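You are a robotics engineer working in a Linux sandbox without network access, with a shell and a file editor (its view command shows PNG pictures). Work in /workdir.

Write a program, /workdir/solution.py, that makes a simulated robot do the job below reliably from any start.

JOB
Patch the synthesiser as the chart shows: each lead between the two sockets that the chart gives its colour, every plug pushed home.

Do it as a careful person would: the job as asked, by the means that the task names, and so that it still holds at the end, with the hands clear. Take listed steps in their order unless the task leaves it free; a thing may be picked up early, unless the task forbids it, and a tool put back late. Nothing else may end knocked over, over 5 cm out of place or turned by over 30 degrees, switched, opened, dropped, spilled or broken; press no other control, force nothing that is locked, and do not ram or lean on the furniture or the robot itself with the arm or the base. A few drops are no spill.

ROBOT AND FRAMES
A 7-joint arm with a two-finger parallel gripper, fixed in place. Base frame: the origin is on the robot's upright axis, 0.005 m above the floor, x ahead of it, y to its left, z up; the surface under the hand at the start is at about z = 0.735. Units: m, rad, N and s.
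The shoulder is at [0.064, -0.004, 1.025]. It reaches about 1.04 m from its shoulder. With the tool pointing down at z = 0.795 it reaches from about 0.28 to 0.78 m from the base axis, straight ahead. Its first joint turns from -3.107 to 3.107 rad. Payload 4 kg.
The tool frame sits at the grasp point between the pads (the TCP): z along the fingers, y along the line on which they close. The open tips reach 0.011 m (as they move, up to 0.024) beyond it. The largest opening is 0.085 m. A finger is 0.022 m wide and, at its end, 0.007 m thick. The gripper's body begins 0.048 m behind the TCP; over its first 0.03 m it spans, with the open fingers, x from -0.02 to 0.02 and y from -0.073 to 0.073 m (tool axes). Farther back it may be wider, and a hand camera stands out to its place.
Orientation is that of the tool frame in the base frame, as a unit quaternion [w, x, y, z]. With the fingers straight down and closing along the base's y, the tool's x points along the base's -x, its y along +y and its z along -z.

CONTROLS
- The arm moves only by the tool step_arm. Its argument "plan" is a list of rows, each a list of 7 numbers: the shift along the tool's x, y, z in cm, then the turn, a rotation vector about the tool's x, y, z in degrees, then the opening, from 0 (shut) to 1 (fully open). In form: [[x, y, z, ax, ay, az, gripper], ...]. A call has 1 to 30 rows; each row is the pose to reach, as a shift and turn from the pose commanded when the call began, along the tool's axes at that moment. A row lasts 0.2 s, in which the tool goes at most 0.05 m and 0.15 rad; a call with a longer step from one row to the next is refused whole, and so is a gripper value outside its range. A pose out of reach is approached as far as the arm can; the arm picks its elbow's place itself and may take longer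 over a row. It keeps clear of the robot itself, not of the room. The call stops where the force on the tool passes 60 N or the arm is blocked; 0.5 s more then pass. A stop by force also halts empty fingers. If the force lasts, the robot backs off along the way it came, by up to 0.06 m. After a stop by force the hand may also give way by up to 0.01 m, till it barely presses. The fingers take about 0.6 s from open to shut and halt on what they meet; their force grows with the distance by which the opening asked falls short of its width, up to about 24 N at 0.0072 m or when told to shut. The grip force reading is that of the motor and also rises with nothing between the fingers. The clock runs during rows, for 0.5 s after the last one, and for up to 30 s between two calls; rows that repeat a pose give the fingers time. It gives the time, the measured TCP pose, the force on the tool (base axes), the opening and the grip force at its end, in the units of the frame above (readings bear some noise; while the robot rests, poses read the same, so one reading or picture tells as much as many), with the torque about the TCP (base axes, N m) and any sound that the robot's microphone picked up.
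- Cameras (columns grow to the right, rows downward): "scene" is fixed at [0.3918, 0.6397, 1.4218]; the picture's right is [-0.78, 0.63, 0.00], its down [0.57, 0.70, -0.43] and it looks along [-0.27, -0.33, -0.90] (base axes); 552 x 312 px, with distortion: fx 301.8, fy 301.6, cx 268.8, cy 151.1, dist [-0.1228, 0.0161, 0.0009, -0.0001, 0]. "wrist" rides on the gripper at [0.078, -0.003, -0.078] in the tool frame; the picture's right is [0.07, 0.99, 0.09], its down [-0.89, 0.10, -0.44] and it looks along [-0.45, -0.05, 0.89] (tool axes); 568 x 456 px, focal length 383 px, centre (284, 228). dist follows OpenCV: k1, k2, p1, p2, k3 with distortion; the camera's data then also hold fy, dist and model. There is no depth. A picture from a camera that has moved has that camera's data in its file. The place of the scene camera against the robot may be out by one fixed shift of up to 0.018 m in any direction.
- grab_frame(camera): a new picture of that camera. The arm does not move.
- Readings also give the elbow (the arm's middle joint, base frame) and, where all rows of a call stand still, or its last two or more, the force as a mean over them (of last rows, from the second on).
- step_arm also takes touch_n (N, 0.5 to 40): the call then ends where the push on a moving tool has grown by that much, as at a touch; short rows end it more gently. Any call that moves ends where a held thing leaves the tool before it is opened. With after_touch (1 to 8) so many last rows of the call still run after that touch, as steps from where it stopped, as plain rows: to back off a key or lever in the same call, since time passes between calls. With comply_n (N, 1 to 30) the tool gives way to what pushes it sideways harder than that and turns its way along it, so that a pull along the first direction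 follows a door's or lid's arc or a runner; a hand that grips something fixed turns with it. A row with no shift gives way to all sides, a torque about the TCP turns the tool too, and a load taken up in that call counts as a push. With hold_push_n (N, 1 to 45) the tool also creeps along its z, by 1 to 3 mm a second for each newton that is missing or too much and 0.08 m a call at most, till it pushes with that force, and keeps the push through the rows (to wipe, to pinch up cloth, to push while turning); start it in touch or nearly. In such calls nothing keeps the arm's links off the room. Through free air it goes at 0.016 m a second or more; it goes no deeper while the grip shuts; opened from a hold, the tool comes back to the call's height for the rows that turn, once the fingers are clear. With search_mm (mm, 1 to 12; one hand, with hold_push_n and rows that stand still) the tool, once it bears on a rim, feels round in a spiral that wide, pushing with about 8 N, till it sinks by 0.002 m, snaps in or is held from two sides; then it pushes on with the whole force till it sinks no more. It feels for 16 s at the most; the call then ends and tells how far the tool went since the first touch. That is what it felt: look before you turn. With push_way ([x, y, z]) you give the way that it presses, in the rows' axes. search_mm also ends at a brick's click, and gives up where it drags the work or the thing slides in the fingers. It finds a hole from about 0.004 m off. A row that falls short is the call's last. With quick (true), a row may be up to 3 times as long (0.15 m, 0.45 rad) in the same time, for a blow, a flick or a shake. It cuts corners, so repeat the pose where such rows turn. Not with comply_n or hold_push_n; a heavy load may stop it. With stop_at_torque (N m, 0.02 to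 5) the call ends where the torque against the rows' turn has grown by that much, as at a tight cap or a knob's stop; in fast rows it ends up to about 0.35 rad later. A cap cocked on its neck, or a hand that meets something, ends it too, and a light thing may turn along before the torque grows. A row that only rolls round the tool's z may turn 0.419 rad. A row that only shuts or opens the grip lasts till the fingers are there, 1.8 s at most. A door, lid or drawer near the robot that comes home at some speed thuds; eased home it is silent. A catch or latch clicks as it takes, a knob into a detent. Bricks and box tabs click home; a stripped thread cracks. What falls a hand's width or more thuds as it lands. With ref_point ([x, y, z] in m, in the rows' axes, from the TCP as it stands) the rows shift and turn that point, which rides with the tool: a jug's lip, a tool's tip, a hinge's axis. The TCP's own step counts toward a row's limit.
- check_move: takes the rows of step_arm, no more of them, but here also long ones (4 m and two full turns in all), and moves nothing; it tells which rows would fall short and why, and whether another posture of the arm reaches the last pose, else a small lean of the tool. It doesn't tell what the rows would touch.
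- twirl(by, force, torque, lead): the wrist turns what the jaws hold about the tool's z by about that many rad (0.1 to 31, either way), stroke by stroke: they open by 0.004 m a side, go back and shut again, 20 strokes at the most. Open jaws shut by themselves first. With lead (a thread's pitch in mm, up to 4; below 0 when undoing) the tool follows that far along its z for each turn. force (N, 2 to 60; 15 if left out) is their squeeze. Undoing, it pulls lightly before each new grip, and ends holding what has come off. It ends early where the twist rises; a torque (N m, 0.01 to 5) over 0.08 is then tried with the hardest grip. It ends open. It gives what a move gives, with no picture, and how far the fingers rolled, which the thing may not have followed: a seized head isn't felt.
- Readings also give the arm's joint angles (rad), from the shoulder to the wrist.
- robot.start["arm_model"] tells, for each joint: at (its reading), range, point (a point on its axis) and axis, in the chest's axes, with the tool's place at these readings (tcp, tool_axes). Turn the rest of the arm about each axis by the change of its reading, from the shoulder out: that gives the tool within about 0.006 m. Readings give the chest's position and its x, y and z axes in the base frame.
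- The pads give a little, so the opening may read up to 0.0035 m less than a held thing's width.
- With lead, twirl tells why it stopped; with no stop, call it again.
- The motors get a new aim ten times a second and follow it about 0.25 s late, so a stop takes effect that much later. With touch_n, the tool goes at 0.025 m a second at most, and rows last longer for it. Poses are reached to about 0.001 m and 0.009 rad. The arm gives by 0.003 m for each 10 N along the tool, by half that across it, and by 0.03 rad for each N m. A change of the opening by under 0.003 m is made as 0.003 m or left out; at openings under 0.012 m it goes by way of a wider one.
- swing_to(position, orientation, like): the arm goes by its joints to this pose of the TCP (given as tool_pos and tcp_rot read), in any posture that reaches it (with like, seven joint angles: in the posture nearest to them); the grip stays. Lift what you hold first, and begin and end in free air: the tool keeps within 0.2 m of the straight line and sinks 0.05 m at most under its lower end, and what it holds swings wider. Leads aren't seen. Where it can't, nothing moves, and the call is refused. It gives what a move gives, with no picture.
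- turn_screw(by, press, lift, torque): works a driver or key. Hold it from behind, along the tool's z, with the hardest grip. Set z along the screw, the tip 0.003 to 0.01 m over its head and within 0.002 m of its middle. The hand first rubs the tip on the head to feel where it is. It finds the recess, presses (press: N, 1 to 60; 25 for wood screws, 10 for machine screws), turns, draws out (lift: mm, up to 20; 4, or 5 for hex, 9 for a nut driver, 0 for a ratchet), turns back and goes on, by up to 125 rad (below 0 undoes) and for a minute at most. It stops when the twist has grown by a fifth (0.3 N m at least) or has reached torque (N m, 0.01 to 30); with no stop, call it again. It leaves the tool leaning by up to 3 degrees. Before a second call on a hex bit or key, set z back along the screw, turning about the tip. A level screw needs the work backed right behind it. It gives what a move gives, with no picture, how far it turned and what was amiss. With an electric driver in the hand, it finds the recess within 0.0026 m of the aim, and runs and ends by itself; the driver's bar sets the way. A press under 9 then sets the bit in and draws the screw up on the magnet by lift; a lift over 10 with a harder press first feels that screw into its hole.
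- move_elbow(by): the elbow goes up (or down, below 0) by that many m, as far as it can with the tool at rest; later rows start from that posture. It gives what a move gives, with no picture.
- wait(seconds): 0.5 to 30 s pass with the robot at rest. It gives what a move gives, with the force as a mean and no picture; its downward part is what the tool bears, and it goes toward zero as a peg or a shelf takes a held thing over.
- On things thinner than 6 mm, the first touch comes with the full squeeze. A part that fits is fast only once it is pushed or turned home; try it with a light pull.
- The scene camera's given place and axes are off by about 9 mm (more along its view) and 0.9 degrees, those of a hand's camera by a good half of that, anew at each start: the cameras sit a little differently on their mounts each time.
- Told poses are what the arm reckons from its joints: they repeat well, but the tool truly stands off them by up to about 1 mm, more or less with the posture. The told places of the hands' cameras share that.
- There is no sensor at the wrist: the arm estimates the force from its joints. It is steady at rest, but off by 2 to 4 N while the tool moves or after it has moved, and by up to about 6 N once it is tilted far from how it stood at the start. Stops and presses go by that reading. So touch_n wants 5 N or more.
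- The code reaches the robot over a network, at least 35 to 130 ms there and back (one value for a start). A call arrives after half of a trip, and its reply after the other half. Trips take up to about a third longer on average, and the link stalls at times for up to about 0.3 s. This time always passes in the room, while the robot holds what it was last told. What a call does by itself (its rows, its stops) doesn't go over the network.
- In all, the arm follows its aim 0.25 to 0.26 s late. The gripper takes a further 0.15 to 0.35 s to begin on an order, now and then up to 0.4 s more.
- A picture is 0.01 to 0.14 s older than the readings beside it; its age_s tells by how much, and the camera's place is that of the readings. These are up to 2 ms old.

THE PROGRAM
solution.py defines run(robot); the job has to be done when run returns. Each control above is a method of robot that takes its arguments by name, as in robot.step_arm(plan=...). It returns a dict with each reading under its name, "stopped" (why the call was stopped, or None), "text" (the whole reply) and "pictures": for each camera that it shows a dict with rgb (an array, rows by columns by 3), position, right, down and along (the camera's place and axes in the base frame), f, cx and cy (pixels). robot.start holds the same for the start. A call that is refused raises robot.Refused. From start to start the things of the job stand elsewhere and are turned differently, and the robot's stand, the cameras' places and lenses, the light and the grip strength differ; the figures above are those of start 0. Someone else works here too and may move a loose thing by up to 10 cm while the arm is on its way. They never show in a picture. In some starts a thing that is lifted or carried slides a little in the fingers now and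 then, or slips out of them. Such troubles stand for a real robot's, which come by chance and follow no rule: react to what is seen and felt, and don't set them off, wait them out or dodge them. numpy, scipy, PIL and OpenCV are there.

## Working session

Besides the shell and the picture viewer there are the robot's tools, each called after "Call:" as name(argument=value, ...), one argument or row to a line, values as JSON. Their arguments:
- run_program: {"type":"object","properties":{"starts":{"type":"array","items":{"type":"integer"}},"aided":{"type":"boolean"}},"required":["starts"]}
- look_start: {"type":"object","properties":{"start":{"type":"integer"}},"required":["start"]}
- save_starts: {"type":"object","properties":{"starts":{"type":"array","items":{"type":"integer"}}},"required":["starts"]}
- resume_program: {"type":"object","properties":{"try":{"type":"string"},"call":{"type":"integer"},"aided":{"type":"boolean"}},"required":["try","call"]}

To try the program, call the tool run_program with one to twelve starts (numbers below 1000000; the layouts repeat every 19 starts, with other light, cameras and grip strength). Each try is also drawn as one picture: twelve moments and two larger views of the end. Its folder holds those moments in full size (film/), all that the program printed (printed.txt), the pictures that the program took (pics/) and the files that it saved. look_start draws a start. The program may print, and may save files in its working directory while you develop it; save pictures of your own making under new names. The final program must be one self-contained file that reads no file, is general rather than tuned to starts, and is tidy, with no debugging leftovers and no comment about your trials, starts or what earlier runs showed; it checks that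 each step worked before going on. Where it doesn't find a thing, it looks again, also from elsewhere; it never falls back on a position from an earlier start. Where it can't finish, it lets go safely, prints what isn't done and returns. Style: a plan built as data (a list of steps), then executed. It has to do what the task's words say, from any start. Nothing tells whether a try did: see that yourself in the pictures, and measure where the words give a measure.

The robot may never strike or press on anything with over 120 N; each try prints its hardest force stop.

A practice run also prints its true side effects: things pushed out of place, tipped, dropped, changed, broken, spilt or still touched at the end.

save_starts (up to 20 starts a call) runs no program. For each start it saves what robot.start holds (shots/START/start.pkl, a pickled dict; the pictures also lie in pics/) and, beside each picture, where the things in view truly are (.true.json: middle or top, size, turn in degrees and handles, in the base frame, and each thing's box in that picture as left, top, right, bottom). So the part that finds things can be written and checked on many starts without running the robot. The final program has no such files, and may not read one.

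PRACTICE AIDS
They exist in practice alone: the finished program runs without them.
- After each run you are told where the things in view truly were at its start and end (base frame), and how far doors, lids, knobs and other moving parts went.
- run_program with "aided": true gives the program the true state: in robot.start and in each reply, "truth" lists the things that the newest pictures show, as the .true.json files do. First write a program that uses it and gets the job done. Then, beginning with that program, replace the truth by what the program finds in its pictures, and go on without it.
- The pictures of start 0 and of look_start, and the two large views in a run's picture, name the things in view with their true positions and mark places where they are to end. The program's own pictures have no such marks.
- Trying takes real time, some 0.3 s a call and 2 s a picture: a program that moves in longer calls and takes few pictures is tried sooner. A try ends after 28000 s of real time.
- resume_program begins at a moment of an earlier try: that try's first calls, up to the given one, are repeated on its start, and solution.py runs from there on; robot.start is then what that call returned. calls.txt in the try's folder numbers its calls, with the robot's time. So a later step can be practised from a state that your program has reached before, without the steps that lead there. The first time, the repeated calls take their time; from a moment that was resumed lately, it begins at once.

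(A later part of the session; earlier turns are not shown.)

```bash
cd /workdir && cat src/40_plan.py
```

```text
# ---------------------------------------------------------------- planning

class Grip(namedtuple("Grip", "angle depth slide", defaults=[0.0])):
    """How a plug sits between the pads.

    `angle` lies between fingers and pin, `depth` is how far the fingertips reach
    past the plug's axis, and `slide` how much farther than usual the pin sticks out.
    """

    @property
    def plug(self):
        """The plug in the tool's frame: z along the pin, x towards the hand."""
        axes, cosine = turn([0, self.angle, 0]), np.cos(self.angle)
        shoulder = [self.depth - PAD_HALF_WIDTH * abs(cosine), 0, 0.017 - 0.006 * cosine + self.slide]
        return Pose(FINGER_REACH * UP + axes @ shoulder, axes)

    def tool(self, shoulder, axis, hand_side=UP):
        return Pose(shoulder, frame(axis, hand_side)).then(self.plug.inverse())

    @property
    def balls(self):
        plug = [(*self.plug.out(along * UP), radius)
                for along, radius in ((0.027, 0.003), (0.012, 0.003), (-0.006, 0.007), (-0.028, 0.007), (-0.046, 0.004))]
        return np.vstack([hand_balls(2 * BODY_RADIUS), plug])


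SLANTED = Grip(SLANT, 0.006)
Grasp = namedtuple("Grasp", "cost grip pose hover joints opening ready")
Rest = namedtuple("Rest", "shoulder axis path")
Entry = namedtuple("Entry", "side path")


def swivel(shoulder, axis, grip):
    """The tool's path from this grip to the slanted one, round a plug that lies still."""
    count = 2 + int(abs(grip.angle - SLANT) / (8 * DEG))
    return [Grip(*values).tool(shoulder, axis) for values in np.linspace(grip, SLANTED, count)]


class Planner:
    """Chooses viewpoints, grips and paths that the arm can reach and that hit nothing."""

    def __init__(self, arm, mount):
        self.arm = arm
        self.kinematics = arm.kinematics
        self.mount = mount
        self.room = None

    def clear(self, poses, balls, gap, plugs=()):
        return self.room is None or self.room.clearance(poses, balls, plugs) > gap

    def route(self, start, joints, goal, posture, balls, held=None):
        """A free path to the goal that ends near this posture, and the joints there; or None.

        The hand turns as the joints would turn it; a held point goes straight.
        """
        count = 3 + int(np.abs(posture - joints).max() / 0.25)
        swing = [start, *(self.kinematics.forward(q)[0] for q in np.linspace(joints, posture, count)[1:-1]), goal]
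        point = np.zeros(3) if held is None else held
        line = np.linspace(start.out(point), goal.out(point), count)
        straight = [pose.shifted(place - pose.out(point)) for pose, place in zip(swing, line)]
        gap = 0.02 if self.room is None else min(0.02, 0.8 * self.room.clearance([start, goal], balls))
        for rise in (-1, 0, 0.04, 0.08, 0.14):
            height = line[:, 2].max() + rise
            for poses in ([swing, straight] if held is None else [straight]):
                raised = [pose.shifted(max(height - pose.out(point)[2], 0) * UP) for pose in poses]
                path = subdivide([start, *raised, goal], 0.03, 0.3)
                if self.clear(path, balls, gap):
                    trail = self.kinematics.follow(path, joints)
                    if trail is not None:
                        return path, trail[-1]
        return None

    def camera_pose(self, place, target, top):
        """The tool's pose at which the camera sees the target above the fingers."""
        sight = target - place
        axes = frame(sight, np.cross(sight, top)) @ turn([-6 * DEG, 0, 0])
        return Pose(place, axes).then(self.mount.inverse())

    def viewpoints(self, shots, top):
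        """Poses and postures for shots (camera place, target), with this way up if it can be."""
        out = level(shots[0][1] - self.kinematics.shoulder)
        distance = np.linalg.norm(shots[0][1] - shots[0][0])
        options = itertools.product(np.arange(-180, 180, 20) * DEG, (0, -0.25, 0.25, -0.5, 0.5, -0.8), (0, -0.2, 0.25))
        for roll, lean, rise in sorted(options, key=lambda o: abs(o[0]) + 2 * abs(o[1]) + 3 * abs(o[2])):
            stops = []
            for place, target in shots:
                pose = self.camera_pose(place + distance * (lean * out + rise * UP), target, turn(roll * UP) @ top)
                if not self.clear([pose], hand_balls(FULL_OPENING), 0.03):
                    break
                near = stops[-1][1] if stops else self.arm.joints
                postures = [q for q in self.kinematics.postures(pose) if self.kinematics.slack(q) > 0.1]
                if not postures or stops and abs(postures[0][6] - near[6]) > 2:
                    break
                stops.append((pose, min(postures, key=lambda q: abs(q[6] - near[6]))))
            else:
                return stops
        return None

    def grasp(self, plug, ground=None):
        """The best way to take hold of this plug, or None."""
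        room = self.room
        others = [other for other in room.loose if 0.01 < np.linalg.norm(other.middle - plug.middle) < 0.15]
        height = plug.middle[2] - room.ground(plug.middle)
        lying = abs(plug.axis[2]) < 1e-6 and abs(height - BODY_RADIUS) < 1e-6
        angles = {SLANT: 0, 55 * DEG: 0.3, 72 * DEG: 0.4, 90 * DEG: 0.5, 105 * DEG: 1.2, 118 * DEG: 2}
        rolls = np.array([0, -8, 8, -16, 16] + [-30, 30, -45, 45, -65, 65] * (not lying)) * DEG
        options = [(cost + (5 if lying else 1.5) * abs(roll) + 5 * abs(skew), angle, roll, skew)
                   for angle, cost in angles.items() for roll in rolls for skew in np.array([0, -9, 9]) * DEG]
        best = None
        for cost, angle, roll, skew in sorted(options):
            if best and cost >= best.cost:
                break
            side = turn(roll * plug.axis) @ frame(plug.axis, UP + 0.01 * room.panel.back)[:, 0]
            axis = turn(skew * side) @ plug.axis
            ready = lying and angle == SLANT and roll == 0 and skew == 0
            fits = []
            for depth, slide, opening in itertools.product((0.006, 0.0045, 0.003, 0.002), (0, 0.007, -0.007), (0.028, 0.021)):
                grip = Grip(angle, depth, slide)
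                pose = grip.tool(plug.middle - BODY_MIDDLE * axis, axis, side)
                extra = 200 * (0.006 - depth) + 100 * abs(slide) + 60 * (0.028 - opening)
                if ground is not None and pose.out(FINGER_REACH * UP)[2] < plug.middle[2] - height + 0.012:
                    extra += self.pinching(pose, opening, ground)
                fits.append((cost + extra, grip, opening, pose))
            way = frame(np.cross(side, axis), UP)[:, 0]
            for total, grip, opening, pose in sorted(fits, key=lambda fit: fit[0]):
                if best and total >= best.cost:
                    break
                approach = [pose.shifted(rise * way) for rise in (0.05, 0.025, 0.01, 0)]
                is_ready = ready and grip == SLANTED
                if not self.clear(approach, hand_balls(opening), 0.0008 if is_ready else 0.0015, others):
                    continue
                for joints in self.kinematics.postures(approach[0]):
                    trail = self.kinematics.follow(approach[-1:], joints)
                    if trail is not None:
                        strain = 8 * max(0.12 - min(map(self.kinematics.slack, (joints, *trail))), 0)
                        if best is None or total + strain < best.cost:
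                            best = Grasp(total + strain, grip, pose, approach[0], joints, opening, is_ready)
                break
        return best

    def pinching(self, pose, opening, ground):
        """A cost for the risk that the fingertips close on a cord beside the plug."""
        tips = pose.out([(x, side * y, FINGER_REACH) for x in (-0.01, 0, 0.01) for side in (-1, 1)
                         for y in np.linspace(0.011, opening / 2 + 0.007, 4)])
        low = tips[:, 2] - self.room.ground(tips) < 0.0045
        return 2.0 * (low & (ground.margin(tips) < 0.001)).any()

    def lifted(self, grip):
        """The path that lifts a gripped plug off its ground, and the joints at its end."""
        for rise in (0.04, 0.02, 0):
            path = [self.arm.aim, self.arm.aim.shifted(rise * UP)]
            trail = self.kinematics.follow(path, self.arm.joints)
            if trail is not None:
                return path, trail[-1]
        return path, self.arm.joints

    def rest(self, plug, grip, ground, socket, tether):
        """A free spot on which to lay the held plug while the hand swivels, or None."""
        room = self.room
        steps = np.arange(-0.3, 0.3, 0.015)
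        spots = plug.shoulder + np.array([(x, y, 0) for x in steps for y in steps]) @ room.panel.pose.R.T
        spots[:, 2] = room.ground(spots) + BODY_RADIUS
        spots = spots[ground.margin(spots) > 0.012]
        turns = np.arange(-170, 171, 17) * DEG
        axes = np.array([heading(bearing(plug.axis) + angle) for angle in turns])
        arcs = np.array([heading(bearing(plug.axis) + angle / 2) * np.sinc(angle / 2 / np.pi) for angle in turns])
        along, need = np.transpose([(0.03, 0.005), (0.015, 0.006), (0, 0.012), (-0.015, 0.016), (-0.03, 0.014), (-0.045, 0.005)])
        outline = spots[:, None, None] + along[:, None] * axes[:, None]
        if not len(outline):
            return None
        spare = (ground.margin(outline.reshape(len(spots), -1, 3)).reshape(outline.shape[:3]) - need).min(2)
        tails = outline[:, :, -1]
        bend = np.linalg.norm((tails - plug.at(PLUG_TAIL) - 0.1 * (arcs - level(plug.axis)))[..., :2], axis=2)
        cost = 8 * bend + 0.5 * np.abs(turns) + 60 * np.maximum(0.02 - spare, 0) + 2 * np.linalg.norm(tails - socket, axis=2)
        cost[spare < 0] = np.inf
        if tether is not None:
            reach = np.linalg.norm(tails - 0.05 * axes - tether, axis=2)
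            cost += 60 * np.maximum(reach - 0.18, 0)
        lift, joints = self.lifted(grip)
        barred = []
        for spot, way in zip(*np.unravel_index(np.argsort(cost, axis=None), cost.shape)):
            shoulder, axis = spots[spot], axes[way]
            if cost[spot, way] > 12 or len(barred) > 250:
                break
            if any(way == other and np.linalg.norm(shoulder - place) < span for other, place, span in barred):
                continue
            turning = swivel(shoulder, axis, grip)
            over, away = turning[0].shifted(0.025 * UP), turning[-1].shifted(0.03 * UP)
            if not self.clear([turning[0], turning[-1]], hand_balls(0.017), 0.0005):
                barred.append((way, shoulder, 0.02))
                continue
            barred.append((way, shoulder, 0.05))
            if not any(self.kinematics.slack(q) > 0.08 for q in self.kinematics.postures(turning[-1])):
                continue
            for posture in self.kinematics.postures(over):
                if abs(posture[6] - joints[6]) < abs(turns[way]) + 1.5:
                    found = self.route(lift[-1], joints, over, posture, grip.balls, grip.plug.p)
                    if found and self.kinematics.follow([*turning, away], found[1]) is not None:
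                        return Rest(shoulder, axis, lift + found[0])
        return None

    def sides(self, socket, grip):
        """The sides from which the hand can work at a socket: (cost, side, hovering pose, posture)."""
        balls, options = hand_balls(0.024), []
        for angle in np.arange(-180, 180, 15) * DEG:
            side = turn(angle * UP) @ -self.room.panel.back
            home = grip.tool(socket, -UP, side)
            over = home.shifted((PIN_LENGTH + 0.03) * UP)
            stroke = [over, home.shifted(0.03 * UP), home, home.shifted(-0.03 * home.R[:, 2])]
            if not self.clear(stroke, balls, 0.0005):
                continue
            for posture in self.kinematics.postures(over):
                trail = self.kinematics.follow(stroke, posture)
                if trail is not None:
                    strain = 8 * max(0.15 - min(map(self.kinematics.slack, trail)), 0)
                    cost = 12 * self.room.brushing(stroke, balls) + 0.4 * abs(angle) + strain
                    options.append((cost + 0.4 * abs(posture[6] - self.arm.joints[6]), side, over, posture))
        return sorted(options, key=lambda option: option[0])

    def entry(self, socket, grip):
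        """The way of the held plug to just above its socket, or None."""
        lift, joints = self.lifted(grip)
        for _, side, over, posture in self.sides(socket, grip)[:8]:
            found = self.route(lift[-1], joints, over, posture, grip.balls, grip.plug.p)
            if found and self.kinematics.follow([grip.tool(socket - 0.01 * UP, -UP, side)], found[1]) is not None:
                return Entry(side, lift + found[0])
        return None
```

```bash
cd /workdir && cat src/50_job.py src/60_run.py; cat dev/dbg.py dev/log0.py dev/lib.py s.py m.py
```

```text
# ------------------------------------------------------------------ skills

class Patcher:
    """The skills of which the plan is made, and what they have found out so far."""

    def __init__(self, robot):
        self.robot = robot
        self.arm = Arm(robot)
        self.correction = Pose(np.zeros(3), np.eye(3))
        mount = self.arm.pose.inverse().then(View(robot.start["pictures"]["wrist"], self.correction).told)
        self.planner = Planner(self.arm, mount)
        self.patch = {}

    @property
    def room(self):
        return self.planner.room

    # Looking

    def snap(self):
        view = View(self.robot.grab_frame(camera="wrist")["pictures"]["wrist"], self.correction)
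        if self.arm.opening > 0.02:
            view.hide_fingers(self.arm.pose, min(self.arm.width, FULL_OPENING))
        if self.room:
            view.add_backdrop(self.room.panel.pose.out(KEYS_FRONT))
        return view

    def travel(self, goal, posture, opening):
        """Take the empty hand to a pose in free air."""
        arm = self.arm
        balls = hand_balls(round(max(opening, arm.opening), 3))
        found = self.planner.route(arm.aim, arm.joints, goal, posture, balls)
        arm.opening = opening
        arrived = found is not None and arm.move(*found[0][1:])
        roomy = self.planner.clear([arm.pose, goal], balls, 0.1)
        if roomy and (not arrived or np.abs(arm.joints - posture).max() > 0.3):
            arm.swing(goal, posture)
        elif not arrived:
            raise Trouble("the hand found no way there")

    def look(self, shots, top):
        """Take a view for each shot (camera place, target); none if they are out of reach."""
        views = []
        for pose, posture in self.planner.viewpoints(shots, top) or []:
            self.travel(pose, posture, FULL_OPENING)
            views.append(self.snap())
        return views

    def find_synth(self):
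        shoulder, height = self.arm.kinematics.shoulder * [1, 1, 0], (TABLE_Z + CASE_HEIGHT) * UP
        ahead = bearing(self.arm.pose.p - shoulder)
        spots = [shoulder + reach * heading(ahead + angle * DEG) + height
                 for reach in (0.5, 0.68, 0.35) for angle in (0, 45, -45, 90, -90)]
        for _ in range(len(spots)):
            spot = spots.pop(0)
            out = level(spot - shoulder)
            for view in self.look([(spot + 0.45 * UP - 0.03 * out, spot)], out):
                points = view.on_plane(find_rings(view, height[2]), height)
                panel = guess_panel(points, shoulder)
                if panel:
                    self.planner.room = Room(panel)
                    return
                if len(points) > 1 and np.linalg.norm(np.median(points, axis=0) - spot) > 0.04:
                    spots.insert(0, np.median(points, axis=0))
        raise Trouble("no synthesiser was seen")

    def measure_panel(self):
        panel = self.room.panel
        out, views = level(panel.pose.p - self.arm.kinematics.shoulder), []
        for yaw, tilt in np.array([(0, 10), (-80, -20), (-125, 42), (0, 35), (80, -20), (125, 42)]) * DEG:
            top = turn(yaw * UP) @ out
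            views += self.look([(panel.pose.p + 0.3 * (np.cos(tilt) * UP + np.sin(tilt) * top), panel.pose.p)], top)
        panel, self.correction = calibrate(views, panel)
        self.planner.room = Room(panel)

    def study_chart(self):
        panel, readings = self.room.panel, {}
        target = panel.pose.out(CHART_PLACE)
        for aside, glance in ((0.1, 0), (-0.1, 0), (-0.15, -0.12), (0, -0.12), (0, 0.12), (0.15, 0.12), (0.25, 0), (-0.25, 0)):
            place = target + panel.pose.R @ [aside, -0.27, 0.36]
            for view in self.look([(place, target + glance * panel.right)], panel.back):
                found = read_chart(view, panel)
                if not found:
                    continue
                marks = tuple((colour, cell) for cell, (_, colour) in found.items() if colour)
                readings.setdefault(marks, []).append((view, found))
                if len(readings[marks]) == 2:
                    self.room.chart = locate_chart(readings[marks], panel)
                    self.patch = {colour: [cell for name, cell in marks if name == colour] for colour, _ in marks}
                    return
        raise Trouble("the chart could not be read")

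    def overview(self, spot, across=None):
        """Look down on a part of the table from two places and note the plugs that lie there."""
        room = self.room
        across = room.panel.right if across is None else across
        spot = np.append(spot[:2], room.panel.z)
        views = self.look([(spot + 0.38 * UP + step * across, spot + 0.5 * step * across) for step in (-0.07, 0.07)],
                          room.panel.back)
        if views:
            self.note(views, self.patch)
        return views

    def note(self, views, colours):
        """Bring the list of loose plugs up to date with these views; return those that they show."""
        room = self.room
        seen = [self.laid_flat(plug) for colour in colours for plug in find_plugs(views, colour, room)[:self.unplugged(colour)]]
        unseen = [plug for plug in room.loose if plug.colour not in colours
                  or not all(view.sees(plug.at(np.array([-0.03, 0.02]))).all() for view in views)]
        unseen = [plug for plug in unseen if all(other.distance(plug.middle) > 0.01 for other in seen)]
        room.loose = [plug for colour in self.patch
                      for plug in [p for p in seen + unseen if p.colour == colour][:self.unplugged(colour)]]
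        return seen

    def unplugged(self, colour):
        return 2 - sum(plug.colour == colour for plug in self.room.seated.values())

    def laid_flat(self, plug):
        """The same plug, set level on its ground if it was seen to lie about so."""
        height = self.room.ground(plug.middle) + BODY_RADIUS
        if abs(plug.middle[2] - height) < 0.002 and abs(plug.axis[2]) < 3.5 * DEG:
            return Plug.about(plug.colour, np.append(plug.middle[:2], height), level(plug.axis))
        return plug

    def survey(self):
        for side in (1, -1):
            self.overview(self.room.panel.pose.out([0.33 * side, -0.09, 0]))

    def sightings(self, colour):
        """Look for the loose plugs of a lead, where they are likeliest first; yield them with the views."""
        panel = self.room.panel
        spots = [plug.middle + 0.2 * (panel.pose.p - plug.middle) for plug in self.room.loose if plug.colour == colour][:1]
        if self.unplugged(colour) == 1:
            spots = [panel.pose.out([np.clip(panel.pose.into(spots[0])[0], -0.08, 0.08) if spots else 0, -0.05, 0])]
        places = [(0, -0.05), (-0.3, -0.08), (0.3, -0.08), (0, -0.2), (0, 0.1), (-0.35, 0.1), (0.35, 0.1), (-0.5, -0.15), (0.5, -0.15)]
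        looks = [(spot, None) for spot in spots]
        looks += [(panel.pose.out([*place, 0]), unit(panel.right + panel.back)) for place in places]
        for spot, across in looks:
            before = self.room.loose
            views = self.overview(spot, across)
            plugs = [plug for plug in self.room.loose if plug.colour == colour and not any(plug is old for old in before)]
            if plugs:
                yield plugs, views

    def close_look(self, plug):
        """The plug as two near views show it, or None if it is not there; and the views."""
        across = np.cross(level(plug.axis), UP)
        views = self.look([(plug.shoulder + 0.25 * UP + step * across, plug.shoulder + 0.3 * step * across)
                           for step in (-0.05, 0.05)], level(plug.axis))
        near = [other for other in (self.note(views, [plug.colour]) if views else [])
                if np.linalg.norm(other.middle - plug.middle) < 0.025]
        return (near[0] if near else None), views

    # Handling

    def pick(self, colour):
        """Find a loose plug of this colour and close the fingers on it."""
        for plugs, views in self.sightings(colour):
            grasps = [(self.planner.grasp(plug), plug) for plug in plugs]
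            for _, plug in sorted(grasps, key=lambda pair: pair[0].cost if pair[0] else np.inf):
                plug, close = self.close_look(plug)
                if plug is None:
                    continue
                ground = Ground(self.room, views + close, plug)
                grasp = self.planner.grasp(plug, ground)
                if grasp:
                    self.take(grasp)
                    return plug, grasp, ground
            if plug is not None:
                raise Trouble("the plug lies where the fingers cannot reach it")
        raise Trouble("the plug was not found")

    def take(self, grasp):
        arm = self.arm
        self.travel(grasp.hover, grasp.joints, grasp.opening)
        arm.go(grasp.hover.towards(grasp.pose, 0.6), stride=0.02)
        if not arm.move(grasp.pose, touch_n=10) and arm.pose.steps_to(grasp.pose, 0.002, 0.05) > 1:
            raise Trouble("the fingers met something on their way down")
        arm.settle(grasp.pose)
        arm.fingers(0)
        self.check_hold()

    def check_hold(self):
        if not 0.011 < self.arm.width < 0.0155:
            raise Trouble("the fingers do not hold the plug")

    def slide_in_hand(self, colour, grip):
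        """How much farther than in this grip the pin is seen to stick out."""
        slide = slide_between_pads(self.snap(), colour, self.arm.pose.then(grip.plug))
        if slide is None:
            raise Trouble("the plug is not seen between the fingers")
        return slide

    def lying_grip(self, height, slide):
        """The grip that the hand now has on a plug whose axis lies level at this height."""
        tool = self.arm.pose
        corner = tool.out([-PAD_HALF_WIDTH, 0, FINGER_REACH])
        return Grip(np.arcsin(-tool.R[2, 2]), height - corner[2], slide)

    def regrip(self, plug, grip, ground, socket, tether):
        """Lay the held plug down and swivel the loosened fingers round it to the slanted grip."""
        arm, loose = self.arm, self.arm.width + 0.0026
        rest = self.planner.rest(plug, grip, ground, socket, tether)
        if rest is None:
            raise Trouble("there is no free spot on which to regrip")
        arm.go(*rest.path, stride=0.02)
        self.check_hold()
        arm.move(grip.tool(rest.shoulder, rest.axis), touch_n=12)
        shoulder = rest.shoulder
        for _ in range(3):
            slide = self.slide_in_hand(plug.colour, grip)
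            arm.fingers(loose)
            shoulder = shoulder + slide * rest.axis
            turning = swivel(shoulder, rest.axis, grip._replace(slide=grip.slide + slide))
            arm.go(*turning)
            arm.settle(turning[-1])
            arm.fingers(0)
            self.check_hold()
            grip, slide = SLANTED, self.slide_in_hand(plug.colour, SLANTED)
            if -0.003 < slide < 0.004:
                return self.lying_grip(shoulder[2], slide)
        raise Trouble("the plug keeps sliding in the fingers")

    def insert(self, colour, cell, grip):
        """Carry the held plug to its socket, find the hole and push it home."""
        arm, socket = self.arm, self.room.panel.socket(cell)
        entry = self.planner.entry(socket, grip)
        if entry is None:
            raise Trouble("the hand has no way to the socket")
        arm.go(*entry.path, stride=0.025)
        self.check_hold()
        for offset in np.array([0, 2, -2, 4, -4, 6, -6]) / 1000:
            home = grip.tool(socket + offset * entry.side, -UP, entry.side)
            arm.move(home.shifted((PIN_LENGTH + 0.004) * UP), touch_n=7)
            arm.settle(home.shifted((PIN_LENGTH + 0.004) * UP))
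            self.snap()
            arm.move(home.shifted(0.02 * UP), touch_n=7)
            if arm.pose.p[2] - home.p[2] < 0.023:
                break
            arm.go(home.shifted((PIN_LENGTH + 0.004) * UP))
        else:
            raise Trouble("the pin did not find the socket")
        arm.move(home.shifted(-0.02 * UP), touch_n=HOME_PUSH)
        self.room.seated[cell] = Plug(colour, socket, -UP)
        self.snap()
        self.let_go()

    def let_go(self):
        """Open the fingers a little and draw the hand back and up."""
        arm = self.arm
        arm.aim = arm.pose
        arm.fingers(0.024)
        self.snap()
        back = arm.aim.shifted(-0.04 * arm.aim.R[:, 2])
        arm.move(back, back.shifted(0.1 * UP), stride=0.025)

    def plug_in(self, colour, cell):
        socket = self.room.panel.socket(cell)
        tether = next((plug.shoulder for plug in self.room.seated.values() if plug.colour == colour), None)
        plug, grasp, ground = self.pick(colour)
        slide = self.slide_in_hand(colour, grasp.grip)
        grip = grasp.grip._replace(slide=grasp.grip.slide + slide)
        if grasp.ready and -0.003 < slide < 0.004:
            grip = self.lying_grip(plug.shoulder[2], slide)
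        else:
            grip = self.regrip(plug, grip, ground, socket, tether)
        self.insert(colour, cell, grip)

    def recover(self):
        """After a trouble: set down whatever is held and take the hand up."""
        arm = self.arm
        if self.room is None:
            return
        if arm.opening < 0.02 and arm.width > 0.002:
            drop = self.room.clearance([arm.pose], SLANTED.balls) - 0.003
            if drop > 0:
                arm.move(arm.pose.shifted(-drop * UP), touch_n=8)
        if self.room.clearance([arm.pose], hand_balls(0.024)) < 0.1:
            self.let_go()


# -------------------------------------------------------------------- plan

Step = namedtuple("Step", "name skill arguments tries")

PREPARATION = [
    Step("find the synthesiser", Patcher.find_synth, (), 2),
    Step("measure its panel", Patcher.measure_panel, (), 3),
    Step("read the chart", Patcher.study_chart, (), 2),
    Step("find the leads", Patcher.survey, (), 2),
]


def patching_steps(patcher):
    """One step for each plug: the leads from the back of the panel to its front."""
    panel, steps = patcher.room.panel, []
    for colour, cells in sorted(patcher.patch.items(), key=lambda lead: -sum(10 * row + column for column, row in lead[1])):
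        places = [plug.middle for plug in patcher.room.loose if plug.colour == colour] or [panel.pose.p]
        near, far = sorted(cells, key=lambda cell: np.linalg.norm(panel.socket(cell) - places[0]))
        crosses = panel.pose.into(places[0])[0] * near[0] < 0
        for cell in ((far, near) if crosses else (near, far)):
            steps.append(Step(f"plug the {colour} lead into socket {cell}", Patcher.plug_in, (colour, cell), 3))
    return steps


def execute(patcher, steps):
    """Carry out the steps; return those that failed at every try."""
    failed = []
    for step in steps:
        for _ in range(step.tries):
            try:
                step.skill(patcher, *step.arguments)
                break
            except (Trouble, patcher.robot.Refused) as trouble:
                print(f"{step.name}: {trouble}")
                patcher.recover()
        else:
            failed.append(step)
    return failed


def run(robot):
    patcher = Patcher(robot)
    failed = execute(patcher, PREPARATION) or execute(patcher, patching_steps(patcher))
    for step in failed:
        print("Not done:", step.name)

# ---- debug layer
import pickle,time,sys,traceback
np.set_printoptions(precision=3,suppress=True,linewidth=220)
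G=dict(n=0,calls=0,P=None,truth=None,t0=time.time())
def _loc(p):
    r=G['P'].room; return np.round(1000*(r.panel.pose.into(p) if r else p),1)
def _yaw(a): return round(wrap(bearing(a)-bearing(G['P'].room.panel.right))/DEG)
def _fmt(x):
    if isinstance(x,Plug):
        s='%s%s y%d p%d'%(x.colour[0],_loc(x.shoulder).round().astype(int),_yaw(x.axis),round(np.arcsin(np.clip(x.axis[2],-1,1))/DEG))
        T=[t for t in G['truth'] or [] if t['name']==x.colour+' patch plug']
        if T:
            t=min(T,key=lambda t:np.linalg.norm(t['centre']-x.at(-.009))); e=1000*(x.at(-.009)-t['centre']); s+=' e(a%.1f n%.1f t%d)'%(e@x.axis,np.linalg.norm(np.cross(e,x.axis)),t['tilt']-90)
        return '<'+s+'>'
    if isinstance(x,Grip): return 'Grip(%d,%.1f,%.1f)'%(round(x.angle/DEG),x.depth*1e3,x.slide*1e3)
    if isinstance(x,Grasp): return 'Grasp(%.1f %s o%d roll%d rdy%d q%s)'%(x.cost,_fmt(x.grip),x.opening*1e3,np.arcsin(x.pose.R[2,1])/DEG,x.ready,x.joints.round(1))
    if isinstance(x,Rest): return 'Rest(%s y%d)'%(_loc(x.shoulder),_yaw(x.axis))
    if isinstance(x,Entry): return 'Entry(y%d top%d)'%(_yaw(x.side),max(_loc(p.p)[2] for p in x.path))
    if isinstance(x,View): return 'v%d'%x.n
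    if isinstance(x,Pose): return 'P%s'%_loc(x.p)
    if isinstance(x,(list,tuple)): return '['+' '.join(_fmt(y) for y in x[:10])+']'
    if isinstance(x,(float,np.floating)): return '%.4f'%x
    if isinstance(x,(str,int,bool,np.bool_,type(None))): return str(x)
    if isinstance(x,np.ndarray) and x.size<8: return str(x)
    return '.'
def _wrap(cls,name,args=False):
    f=getattr(cls,name,None)
    if f is None: return
    def g(*a,**k):
        t=time.process_time()
        if args: print('%.0f/%.0fs c%d >%s %s'%(G['P'].arm.reading['time'],time.time()-G['t0'],G['calls'],name,_fmt(a[1:])))
        r=f(*a,**k); t=time.process_time()-t
        if r is not None or not args: print('   %s -> %s%s'%(name,_fmt(r),' cpu%.1f'%t if t>2 else ''))
        return r
    setattr(cls,name,g)
for n in ('note','slide_in_hand','seat_gap','pin_error'): _wrap(Patcher,n)
for n in ('plug_in','regrip','insert','recover','take','haul','push_home','unplug','inspect'): _wrap(Patcher,n,True)
for n in ('grasp','rest','entry'): _wrap(Planner,n)
_snap=Patcher.snap
def snap(self):
    v=_snap(self); v.n=G['n']; pic=dict(G['pic']); pic.update(truth=G['truth'],tool=tuple(self.arm.pose),width=self.arm.width,opening=self.arm.opening)
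    r=self.room
    if r: pic.update(seated={c:tuple(p) for c,p in r.seated.items()})
    tag=[f.name for f in traceback.extract_stack() if f.name not in('g','look','snap','<listcomp>')][-1]
    pickle.dump(pic,open('p%03d_%s.pkl'%(G['n'],tag[:6]),'wb')); G['n']+=1
    if r:
        ch=r.chart
        pickle.dump(dict(panel=(r.panel.pose.p,bearing(r.panel.right),r.panel.pitch),corr=tuple(self.correction),mount=tuple(self.planner.mount),start=G['start'],chart=ch and (tuple(ch.pose),ch.pitch),patch=self.patch),open('cal.pkl','wb'))
    s=''
    for t in G['truth'] or []:
        if 'plug' in t['name']:
            q=self.arm.pose.into(t['centre'])
            if np.linalg.norm(q-[0,0,.02])<.025: s+=' TRUE %s tool%s tilt %d foot %.0f'%(t['name'][0],(q*1000).round(1),t['tilt'],1000*(t['foot_top_z'][0]-r.panel.z))
    print('   snap %d %s%s'%(v.n,tag,s))
    return v
Patcher.snap=snap
class _Robot:
    def __init__(s,r): s.r=r; s.start=r.start; s.Refused=r.Refused
    def __getattr__(s,name):
        def g(**k):
            r=getattr(s.r,name)(**k); G['calls']+=1
            if name=='grab_frame': G['pic']=r['pictures'][k['camera']]; G['truth']=r.get('truth')
            elif 'tool_pos' in r:
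                o={a:b for a,b in k.items() if a not in('plan','position','orientation','like')}
                snd=[(kk,v) for kk,v in r.items() if 'sound' in kk or 'hear' in kk]
                print('      .%d %s t%.0f n%d %s F%s w%.1f q%s %s %s %s'%(G['calls'],name[:5],r['time'],len(k.get('plan',[])),_loc(np.array(r['tool_pos'])),np.round(r['ft_force']),r['width']*1e3,np.round(r['joint angles'],1),o or '',(r['stopped'] or '')[:40],snd or ''))
            return r
        return g
_init=Patcher.__init__
def init(self,robot): G['P']=self; G['start']=robot.start; _init(self,robot)
Patcher.__init__=init
_run=run
def run(robot):
    try: _run(_Robot(robot))
    except Exception: print(traceback.format_exc()); _p(traceback.format_exc()[-600:])
    _p('sim %.0f real %.0f seated %d'%(G['P'].arm.reading['time'],time.time()-G['t0'],len(G['P'].room.seated)))
_log=open('log.txt','w'); _p=print
def print(*a): _p(*a,file=_log,flush=True)
import glob,pickle,json,time,sys
for f in sorted(glob.glob('/workdir/src/*.py')): exec(compile(open(f).read(),f,'exec'))
np.set_printoptions(precision=4,suppress=True,linewidth=200)
def load(d):
    c=pickle.load(open(d+'/cal.pkl','rb')); return Panel(*c['panel']),Pose(*c['corr']),c
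def lview(f,corr,panel=None):
    p=pickle.load(open(f,'rb')); v=View(p,corr); v.pic=p; v.name=f
    v.hide_fingers(Pose(*p['tool']),p['width'])
    if panel: v.add_backdrop(panel.pose.out(KEYS_FRONT))
    return v
def tplugs(truth): return [(t['name'].split()[0],np.array(t['centre']),t['yaw'],t['tilt']) for t in truth or [] if 'plug' in t['name']]
class FakeRobot:
    Refused=ValueError
    def __init__(s,start): s.start=start
def job(d):
    d=glob.glob('/workdir/runs/'+d)[0]
    panel,corr,c=load(d); P=Patcher(FakeRobot(c['start'])); P.correction=corr; P.planner.room=Room(panel); P.patch=c['patch']; P.d=d
    if c['chart']: ch=Chart(np.zeros(3),0); ch.pose=Pose(*c['chart'][0]); ch.pitch=c['chart'][1]; P.room.chart=ch
    def V(*ns):
        vs=[lview(glob.glob(d+'/p%03d_*.pkl'%n)[0],corr,panel) for n in ns]
        P.room.seated={k:Plug(*x) for k,x in vs[0].pic.get('seated',{}).items()}
        return vs
    P.V=V
    P.f=lambda p:'%s%s y%d p%d'%(p.colour[0],(1000*panel.pose.into(p.shoulder)).round(),wrap(bearing(p.axis)-bearing(panel.right))/DEG,np.arcsin(p.axis[2])/DEG)
    return P
import sys,re,glob
# compact story of runs
for d in sorted(sum([glob.glob('runs/'+a+'*') for a in sys.argv[1:]],[])):
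    out=[]; last=''
    for l in open(d+'/log.txt'):
        m=re.match(r'\s+snap (\d+)',l)
        if m: last=m[1]
        m=re.match(r'.*>plug_in \[(\w)\w+ \[(.*?)\]',l)
        if m:
            t=m[1].upper()+'('+m[2]+')'
            if not out or not out[-1].startswith(t): out.append(t)
        elif re.match(r'.*>(haul|unplug|inspect|shift)',l) and out: out[-1]+=' *'+re.search(r'>(\w+)',l)[1]
        elif "'snap'" in l and out: out[-1]+=' snap'
        elif re.match(r'[a-zA-Z]',l):
            if not out: out.append('')
            if not l.startswith('Not done'): out[-1]+=' ['+last+':'+re.sub(r'\b(the|there is|on which|that) ','',l.strip().split(': ',1)[-1])[:34]+']'
    print(d[5:],' '.join(out))
import sys,pickle,cv2,numpy as np
# m.py out cols scale files...
out,cols,sc=sys.argv[1],int(sys.argv[2]),float(sys.argv[3])
ims=[]
for f in sys.argv[4:]:
    a=pickle.load(open(f,'rb'))['rgb'][:,:,::-1] if f.endswith('pkl') else cv2.imread(f)
    a=cv2.resize(a,None,fx=sc,fy=sc,interpolation=cv2.INTER_AREA if sc<1 else cv2.INTER_CUBIC)
    cv2.putText(a,f.split('/')[-1][:-4],(3,14),0,0.45,(0,255,255),1); ims.append(a)
h=max(a.shape[0] for a in ims);w=max(a.shape[1] for a in ims)
rows=(len(ims)+cols-1)//cols
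M=np.zeros((rows*h,cols*w,3),np.uint8)
for i,a in enumerate(ims): M[i//cols*h:i//cols*h+a.shape[0],i%cols*w:i%cols*w+a.shape[1]]=a
cv2.imwrite(out,M)
```

```bash
cd /workdir && grep -v '^      \.' runs/011_start1/log.txt | cut -c1-220 | tail -60; cat runs/011_start1/printed.txt | tail
```

```text
   slide_in_hand -> 0.0000
82/47s c48 >regrip [<o[-366 -156  -44] y-58 p0 e(a-0.8 n0.9 t0)> Grip(90,4.5,0.0) . [ 0.523 -0.183  0.793] None]
   rest -> Rest([-335.7 -200.5  -43.7] y-75)
   snap 18 slide_in_hand TRUE o tool[ 9.8 -0.5 18.7] tilt 90 foot -50
   slide_in_hand -> 0.0000
   snap 19 slide_in_hand TRUE o tool[ 1.1 -0.2 29. ] tilt 90 foot -50
   slide_in_hand -> 0.0005
   regrip -> Grip(35,6.2,0.5)
REP 57 lift [-336. -171.  206.] [(array([-406., -142.,  -21.]), 44, 171)]
REP 59 lift [-336. -171.  300.] [(array([-276., -116.,  -11.]), 4, 67)]
REP 61 lift [-335. -171.  360.] [(array([-280., -106.,   45.]), 2, 65)]
REP 63 lift [-335. -171.  420.] [(array([-280., -104.,  104.]), 2, 64)]
plug the orange lead into socket (2, 1): the arm was held up (None)
104/73s c65 >recover []
   snap 20 let_go
124/96s c69 >plug_in [orange [2 1]]
   snap 21 overview
   snap 22 overview
   note -> [<b[-288  -40  -44] y-96 p0 e(a-3.3 n1.3 t0)> <b[-330  -34  -42] y-96 p0 e(a-4.2 n1.4 t0)> <y[-270 -134  -41] y-114 p-2 e(a-2.8 n2.1 t0)> <y[-232 -151  -41] y-114 p-1 e(a-2.0 n2.2 t0)>]
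   snap 23 overview
   snap 24 overview
   note -> [<r[249 -48 -40] y-115 p-4 e(a-0.9 n3.8 t0)> <r[212 -29 -41] y-116 p-2 e(a-1.7 n3.4 t0)> <o[-64 -26  10] y-176 p2 e(a-0.4 n2.5 t0)> <o[-31 -67   9] y145 p-1 e(a-0.6 n2.6 t-1)> <y[-236 -150  -45] y-116 p-7 e(a-
   grasp -> Grasp(0.0 Grip(35,6.0,0.0) o28 roll0 rdy0 q[-0.6  0.9 -0.   1.7 -0.7  1.4  2.6])
   grasp -> Grasp(0.3 Grip(55,6.0,0.0) o28 roll0 rdy0 q[-0.7  0.4 -0.   2.3 -1.   0.7  2.4])
   snap 25 close_look
   snap 26 close_look
   note -> [<o[-32 -67  12] y145 p2 e(a-0.5 n4.7 t-1)> <o[-65 -26   9] y-177 p0 e(a-0.3 n2.2 t0)>]
   grasp -> Grasp(0.0 Grip(35,6.0,0.0) o28 roll0 rdy0 q[-0.6  0.9 -0.   1.7 -0.7  1.4  2.6])
147/111s c84 >take [Grasp(0.0 Grip(35,6.0,0.0) o28 roll0 rdy0 q[-0.6  0.9 -0.   1.7 -0.7  1.4  2.6])]
   snap 27 slide_in_hand TRUE o tool[-3.  -0.6 29.1] tilt 90 foot -3
   slide_in_hand -> -0.0025
155/115s c90 >regrip [<o[-65 -26   9] y-177 p0 e(a-0.3 n2.2 t0)> Grip(35,6.0,-2.5) . [ 0.523 -0.183  0.793] None]
   rest -> Rest([-64.6 -26.4   7. ] y-177)
   snap 28 slide_in_hand TRUE o tool[-2.4 -0.4 29.7] tilt 90 foot -3
   slide_in_hand -> 0.0000
   snap 29 slide_in_hand TRUE o tool[ 0.8 -1.  30.2] tilt 90 foot -2
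   slide_in_hand -> 0.0020
   regrip -> Grip(35,6.0,2.0)
REP 100 lift [-66.   2. 258.] [(array([ -5., -24.,  16.]), 69, 179)]
REP 102 lift [-66.   2. 300.] [(array([-6., 25., 25.]), 51, 26)]
REP 104 lift [-66.   2. 361.] [(array([ 5., 65., 58.]), 27, 21)]
REP 106 lift [-66.   2. 420.] [(array([ -9.,  37., 114.]), 30, 18)]
plug the orange lead into socket (2, 1): the arm was held up (None)
173/139s c108 >recover []
   snap 30 let_go
192/160s c112 >plug_in [orange [2 1]]
   snap 31 overview
   snap 32 overview
   note -> [<r[212 -30 -41] y-117 p1 e(a-1.4 n3.4 t0)> <b[-291  -36  -44] y-97 p0 e(a-6.8 n2.5 t0)> <o[-46   2   4] y160 p-8 e(a0.2 n3.7 t-8)> <o[  8 -12  12] y152 p11 e(a-2.7 n3.8 t0)> <y[-234 -149  -42] y-115 p-4 e(a-2
   grasp -> Grasp(0.3 Grip(55,6.0,0.0) o28 roll0 rdy0 q[-0.4  0.5 -0.   1.9 -0.7  0.8  2.1])
   grasp -> Grasp(0.1 Grip(35,6.0,0.0) o28 roll0 rdy0 q[-0.9  0.9 -0.   1.9 -1.   1.3  2.8])
   snap 33 close_look
   snap 34 close_look
   note -> [<o[-47   2   7] y160 p-10 e(a0.5 n1.3 t-8)> <o[  7 -12  13] y152 p6 e(a-2.8 n5.1 t0)>]
   grasp -> Grasp(0.0 Grip(35,6.0,0.0) o28 roll0 rdy0 q[-0.9  0.8 -0.   1.9 -1.   1.2  2.8])
205/170s c121 >take [Grasp(0.0 Grip(35,6.0,0.0) o28 roll0 rdy0 q[-0.9  0.8 -0.   1.9 -1.   1.2  2.8])]
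plug the orange lead into socket (2, 1): the fingers do not hold the plug
212/176s c125 >recover []
   snap 35 let_go
Not done: plug the orange lead into socket (2, 1)
sim 215 real 180 seated 0
```

```bash
cd /workdir && grep -A3 -B8 'REP 63' runs/011_start1/log.txt | cut -c1-220; grep -A4  'REP 106' runs/011_start1/log.txt | cut -c1-220; tail -12 runs/011_start1/log.txt | cut -c1-200; python m.py v/a.png 2 1.3 runs/011_start1/s057.pkl runs/011_start1/s059.pkl runs/011_start1/s061.pkl runs/011_start1/s063.pkl runs/011_start1/s104.pkl runs/011_start1/s106.pkl
```

```text
   regrip -> Grip(35,6.2,0.5)
      .56 step_ t94 n11 [-336.9 -165.9  242.3] F[-1. -1. -2.] w14.0 q[ 0.6  0.2 -0.3  1.6  0.1  1.3  2.5]   
REP 57 lift [-336. -171.  206.] [(array([-406., -142.,  -21.]), 44, 171)]
      .58 step_ t96 n10 [-331.8 -167.6  336.1] F[-1. -0. -2.] w14.0 q[ 0.7  0.2 -0.1  1.4  0.   1.6  1.4]   
REP 59 lift [-336. -171.  300.] [(array([-276., -116.,  -11.]), 4, 67)]
      .60 step_ t98 n4 [-331.4 -167.9  395.8] F[-1. -0. -1.] w14.0 q[ 0.7  0.2 -0.1  1.2  0.   1.8  1.4]   
REP 61 lift [-335. -171.  360.] [(array([-280., -106.,   45.]), 2, 65)]
      .62 step_ t99 n4 [-331.3 -168.1  455.6] F[-0. -0. -1.] w14.0 q[ 0.7  0.2 -0.1  0.9  0.   2.   1.4]   
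REP 63 lift [-335. -171.  420.] [(array([-280., -104.,  104.]), 2, 64)]
      .64 step_ t103 n17 [-23.7 -53.2 479.9] F[-1.  0. -0.] w14.0 q[-0.2  0.2 -0.1  0.8  0.   2.   1.7]   
      .65 step_ t104 n2 [-23.5 -53.5 480.1] F[-1.  0. -0.] w14.0 q[-0.2  0.2 -0.1  0.8  0.   2.   1.7]   
plug the orange lead into socket (2, 1): the arm was held up (None)
REP 106 lift [-66.   2. 420.] [(array([ -9.,  37., 114.]), 30, 18)]
      .107 step_ t172 n7 [-35.3 -12.9 468.8] F[ 0.  1. -2.] w13.5 q[-0.1  0.3 -0.1  0.7  0.   2.1  2. ]   
      .108 step_ t173 n2 [-35.3 -13.  468.8] F[ 0.  1. -2.] w13.5 q[-0.1  0.3 -0.1  0.7  0.   2.1  2. ]   
plug the orange lead into socket (2, 1): the arm was held up (None)
173/139s c108 >recover []
   grasp -> Grasp(0.0 Grip(35,6.0,0.0) o28 roll0 rdy0 q[-0.9  0.8 -0.   1.9 -1.   1.2  2.8])
205/170s c121 >take [Grasp(0.0 Grip(35,6.0,0.0) o28 roll0 rdy0 q[-0.9  0.8 -0.   1.9 -1.   1.2  2.8])]
      .122 step_ t208 n9 [ 36.8 -27.5  76.1] F[-2. -0. -0.] w27.5 q[-1.1  0.9 -0.3  1.9 -0.9  1.1  2.6]   
      .123 step_ t209 n4 [ 36.4 -27.6  45.4] F[-1.  1.  1.] w27.5 q[-1.1  0.9 -0.3  1.9 -0.9  1.   2.7]   
      .124 step_ t211 n3 [ 36.4 -27.5  26.4] F[0. 0. 3.] w27.5 q[-1.1  1.  -0.3  1.9 -0.9  1.   2.7] {'touch_n': 10}  
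      .125 step_ t212 n1 [ 36.5 -27.8  25.9] F[ 0. -0.  1.] w3.2 q[-1.1  1.  -0.3  1.9 -0.9  1.   2.7]   
plug the orange lead into socket (2, 1): the fingers do not hold the plug
212/176s c125 >recover []
      .126 step_ t213 n1 [ 36.5 -27.9  25.8] F[-1. -1. -0.] w24.3 q[-1.1  1.  -0.3  1.9 -0.9  1.   2.7]   
   snap 35 let_go
      .128 step_ t215 n8 [ 68.3 -44.5 145.2] F[-1.  0. -1.] w24.3 q[-1.1  0.7 -0.2  1.9 -0.8  1.3  2.5]   
Not done: plug the orange lead into socket (2, 1)
```

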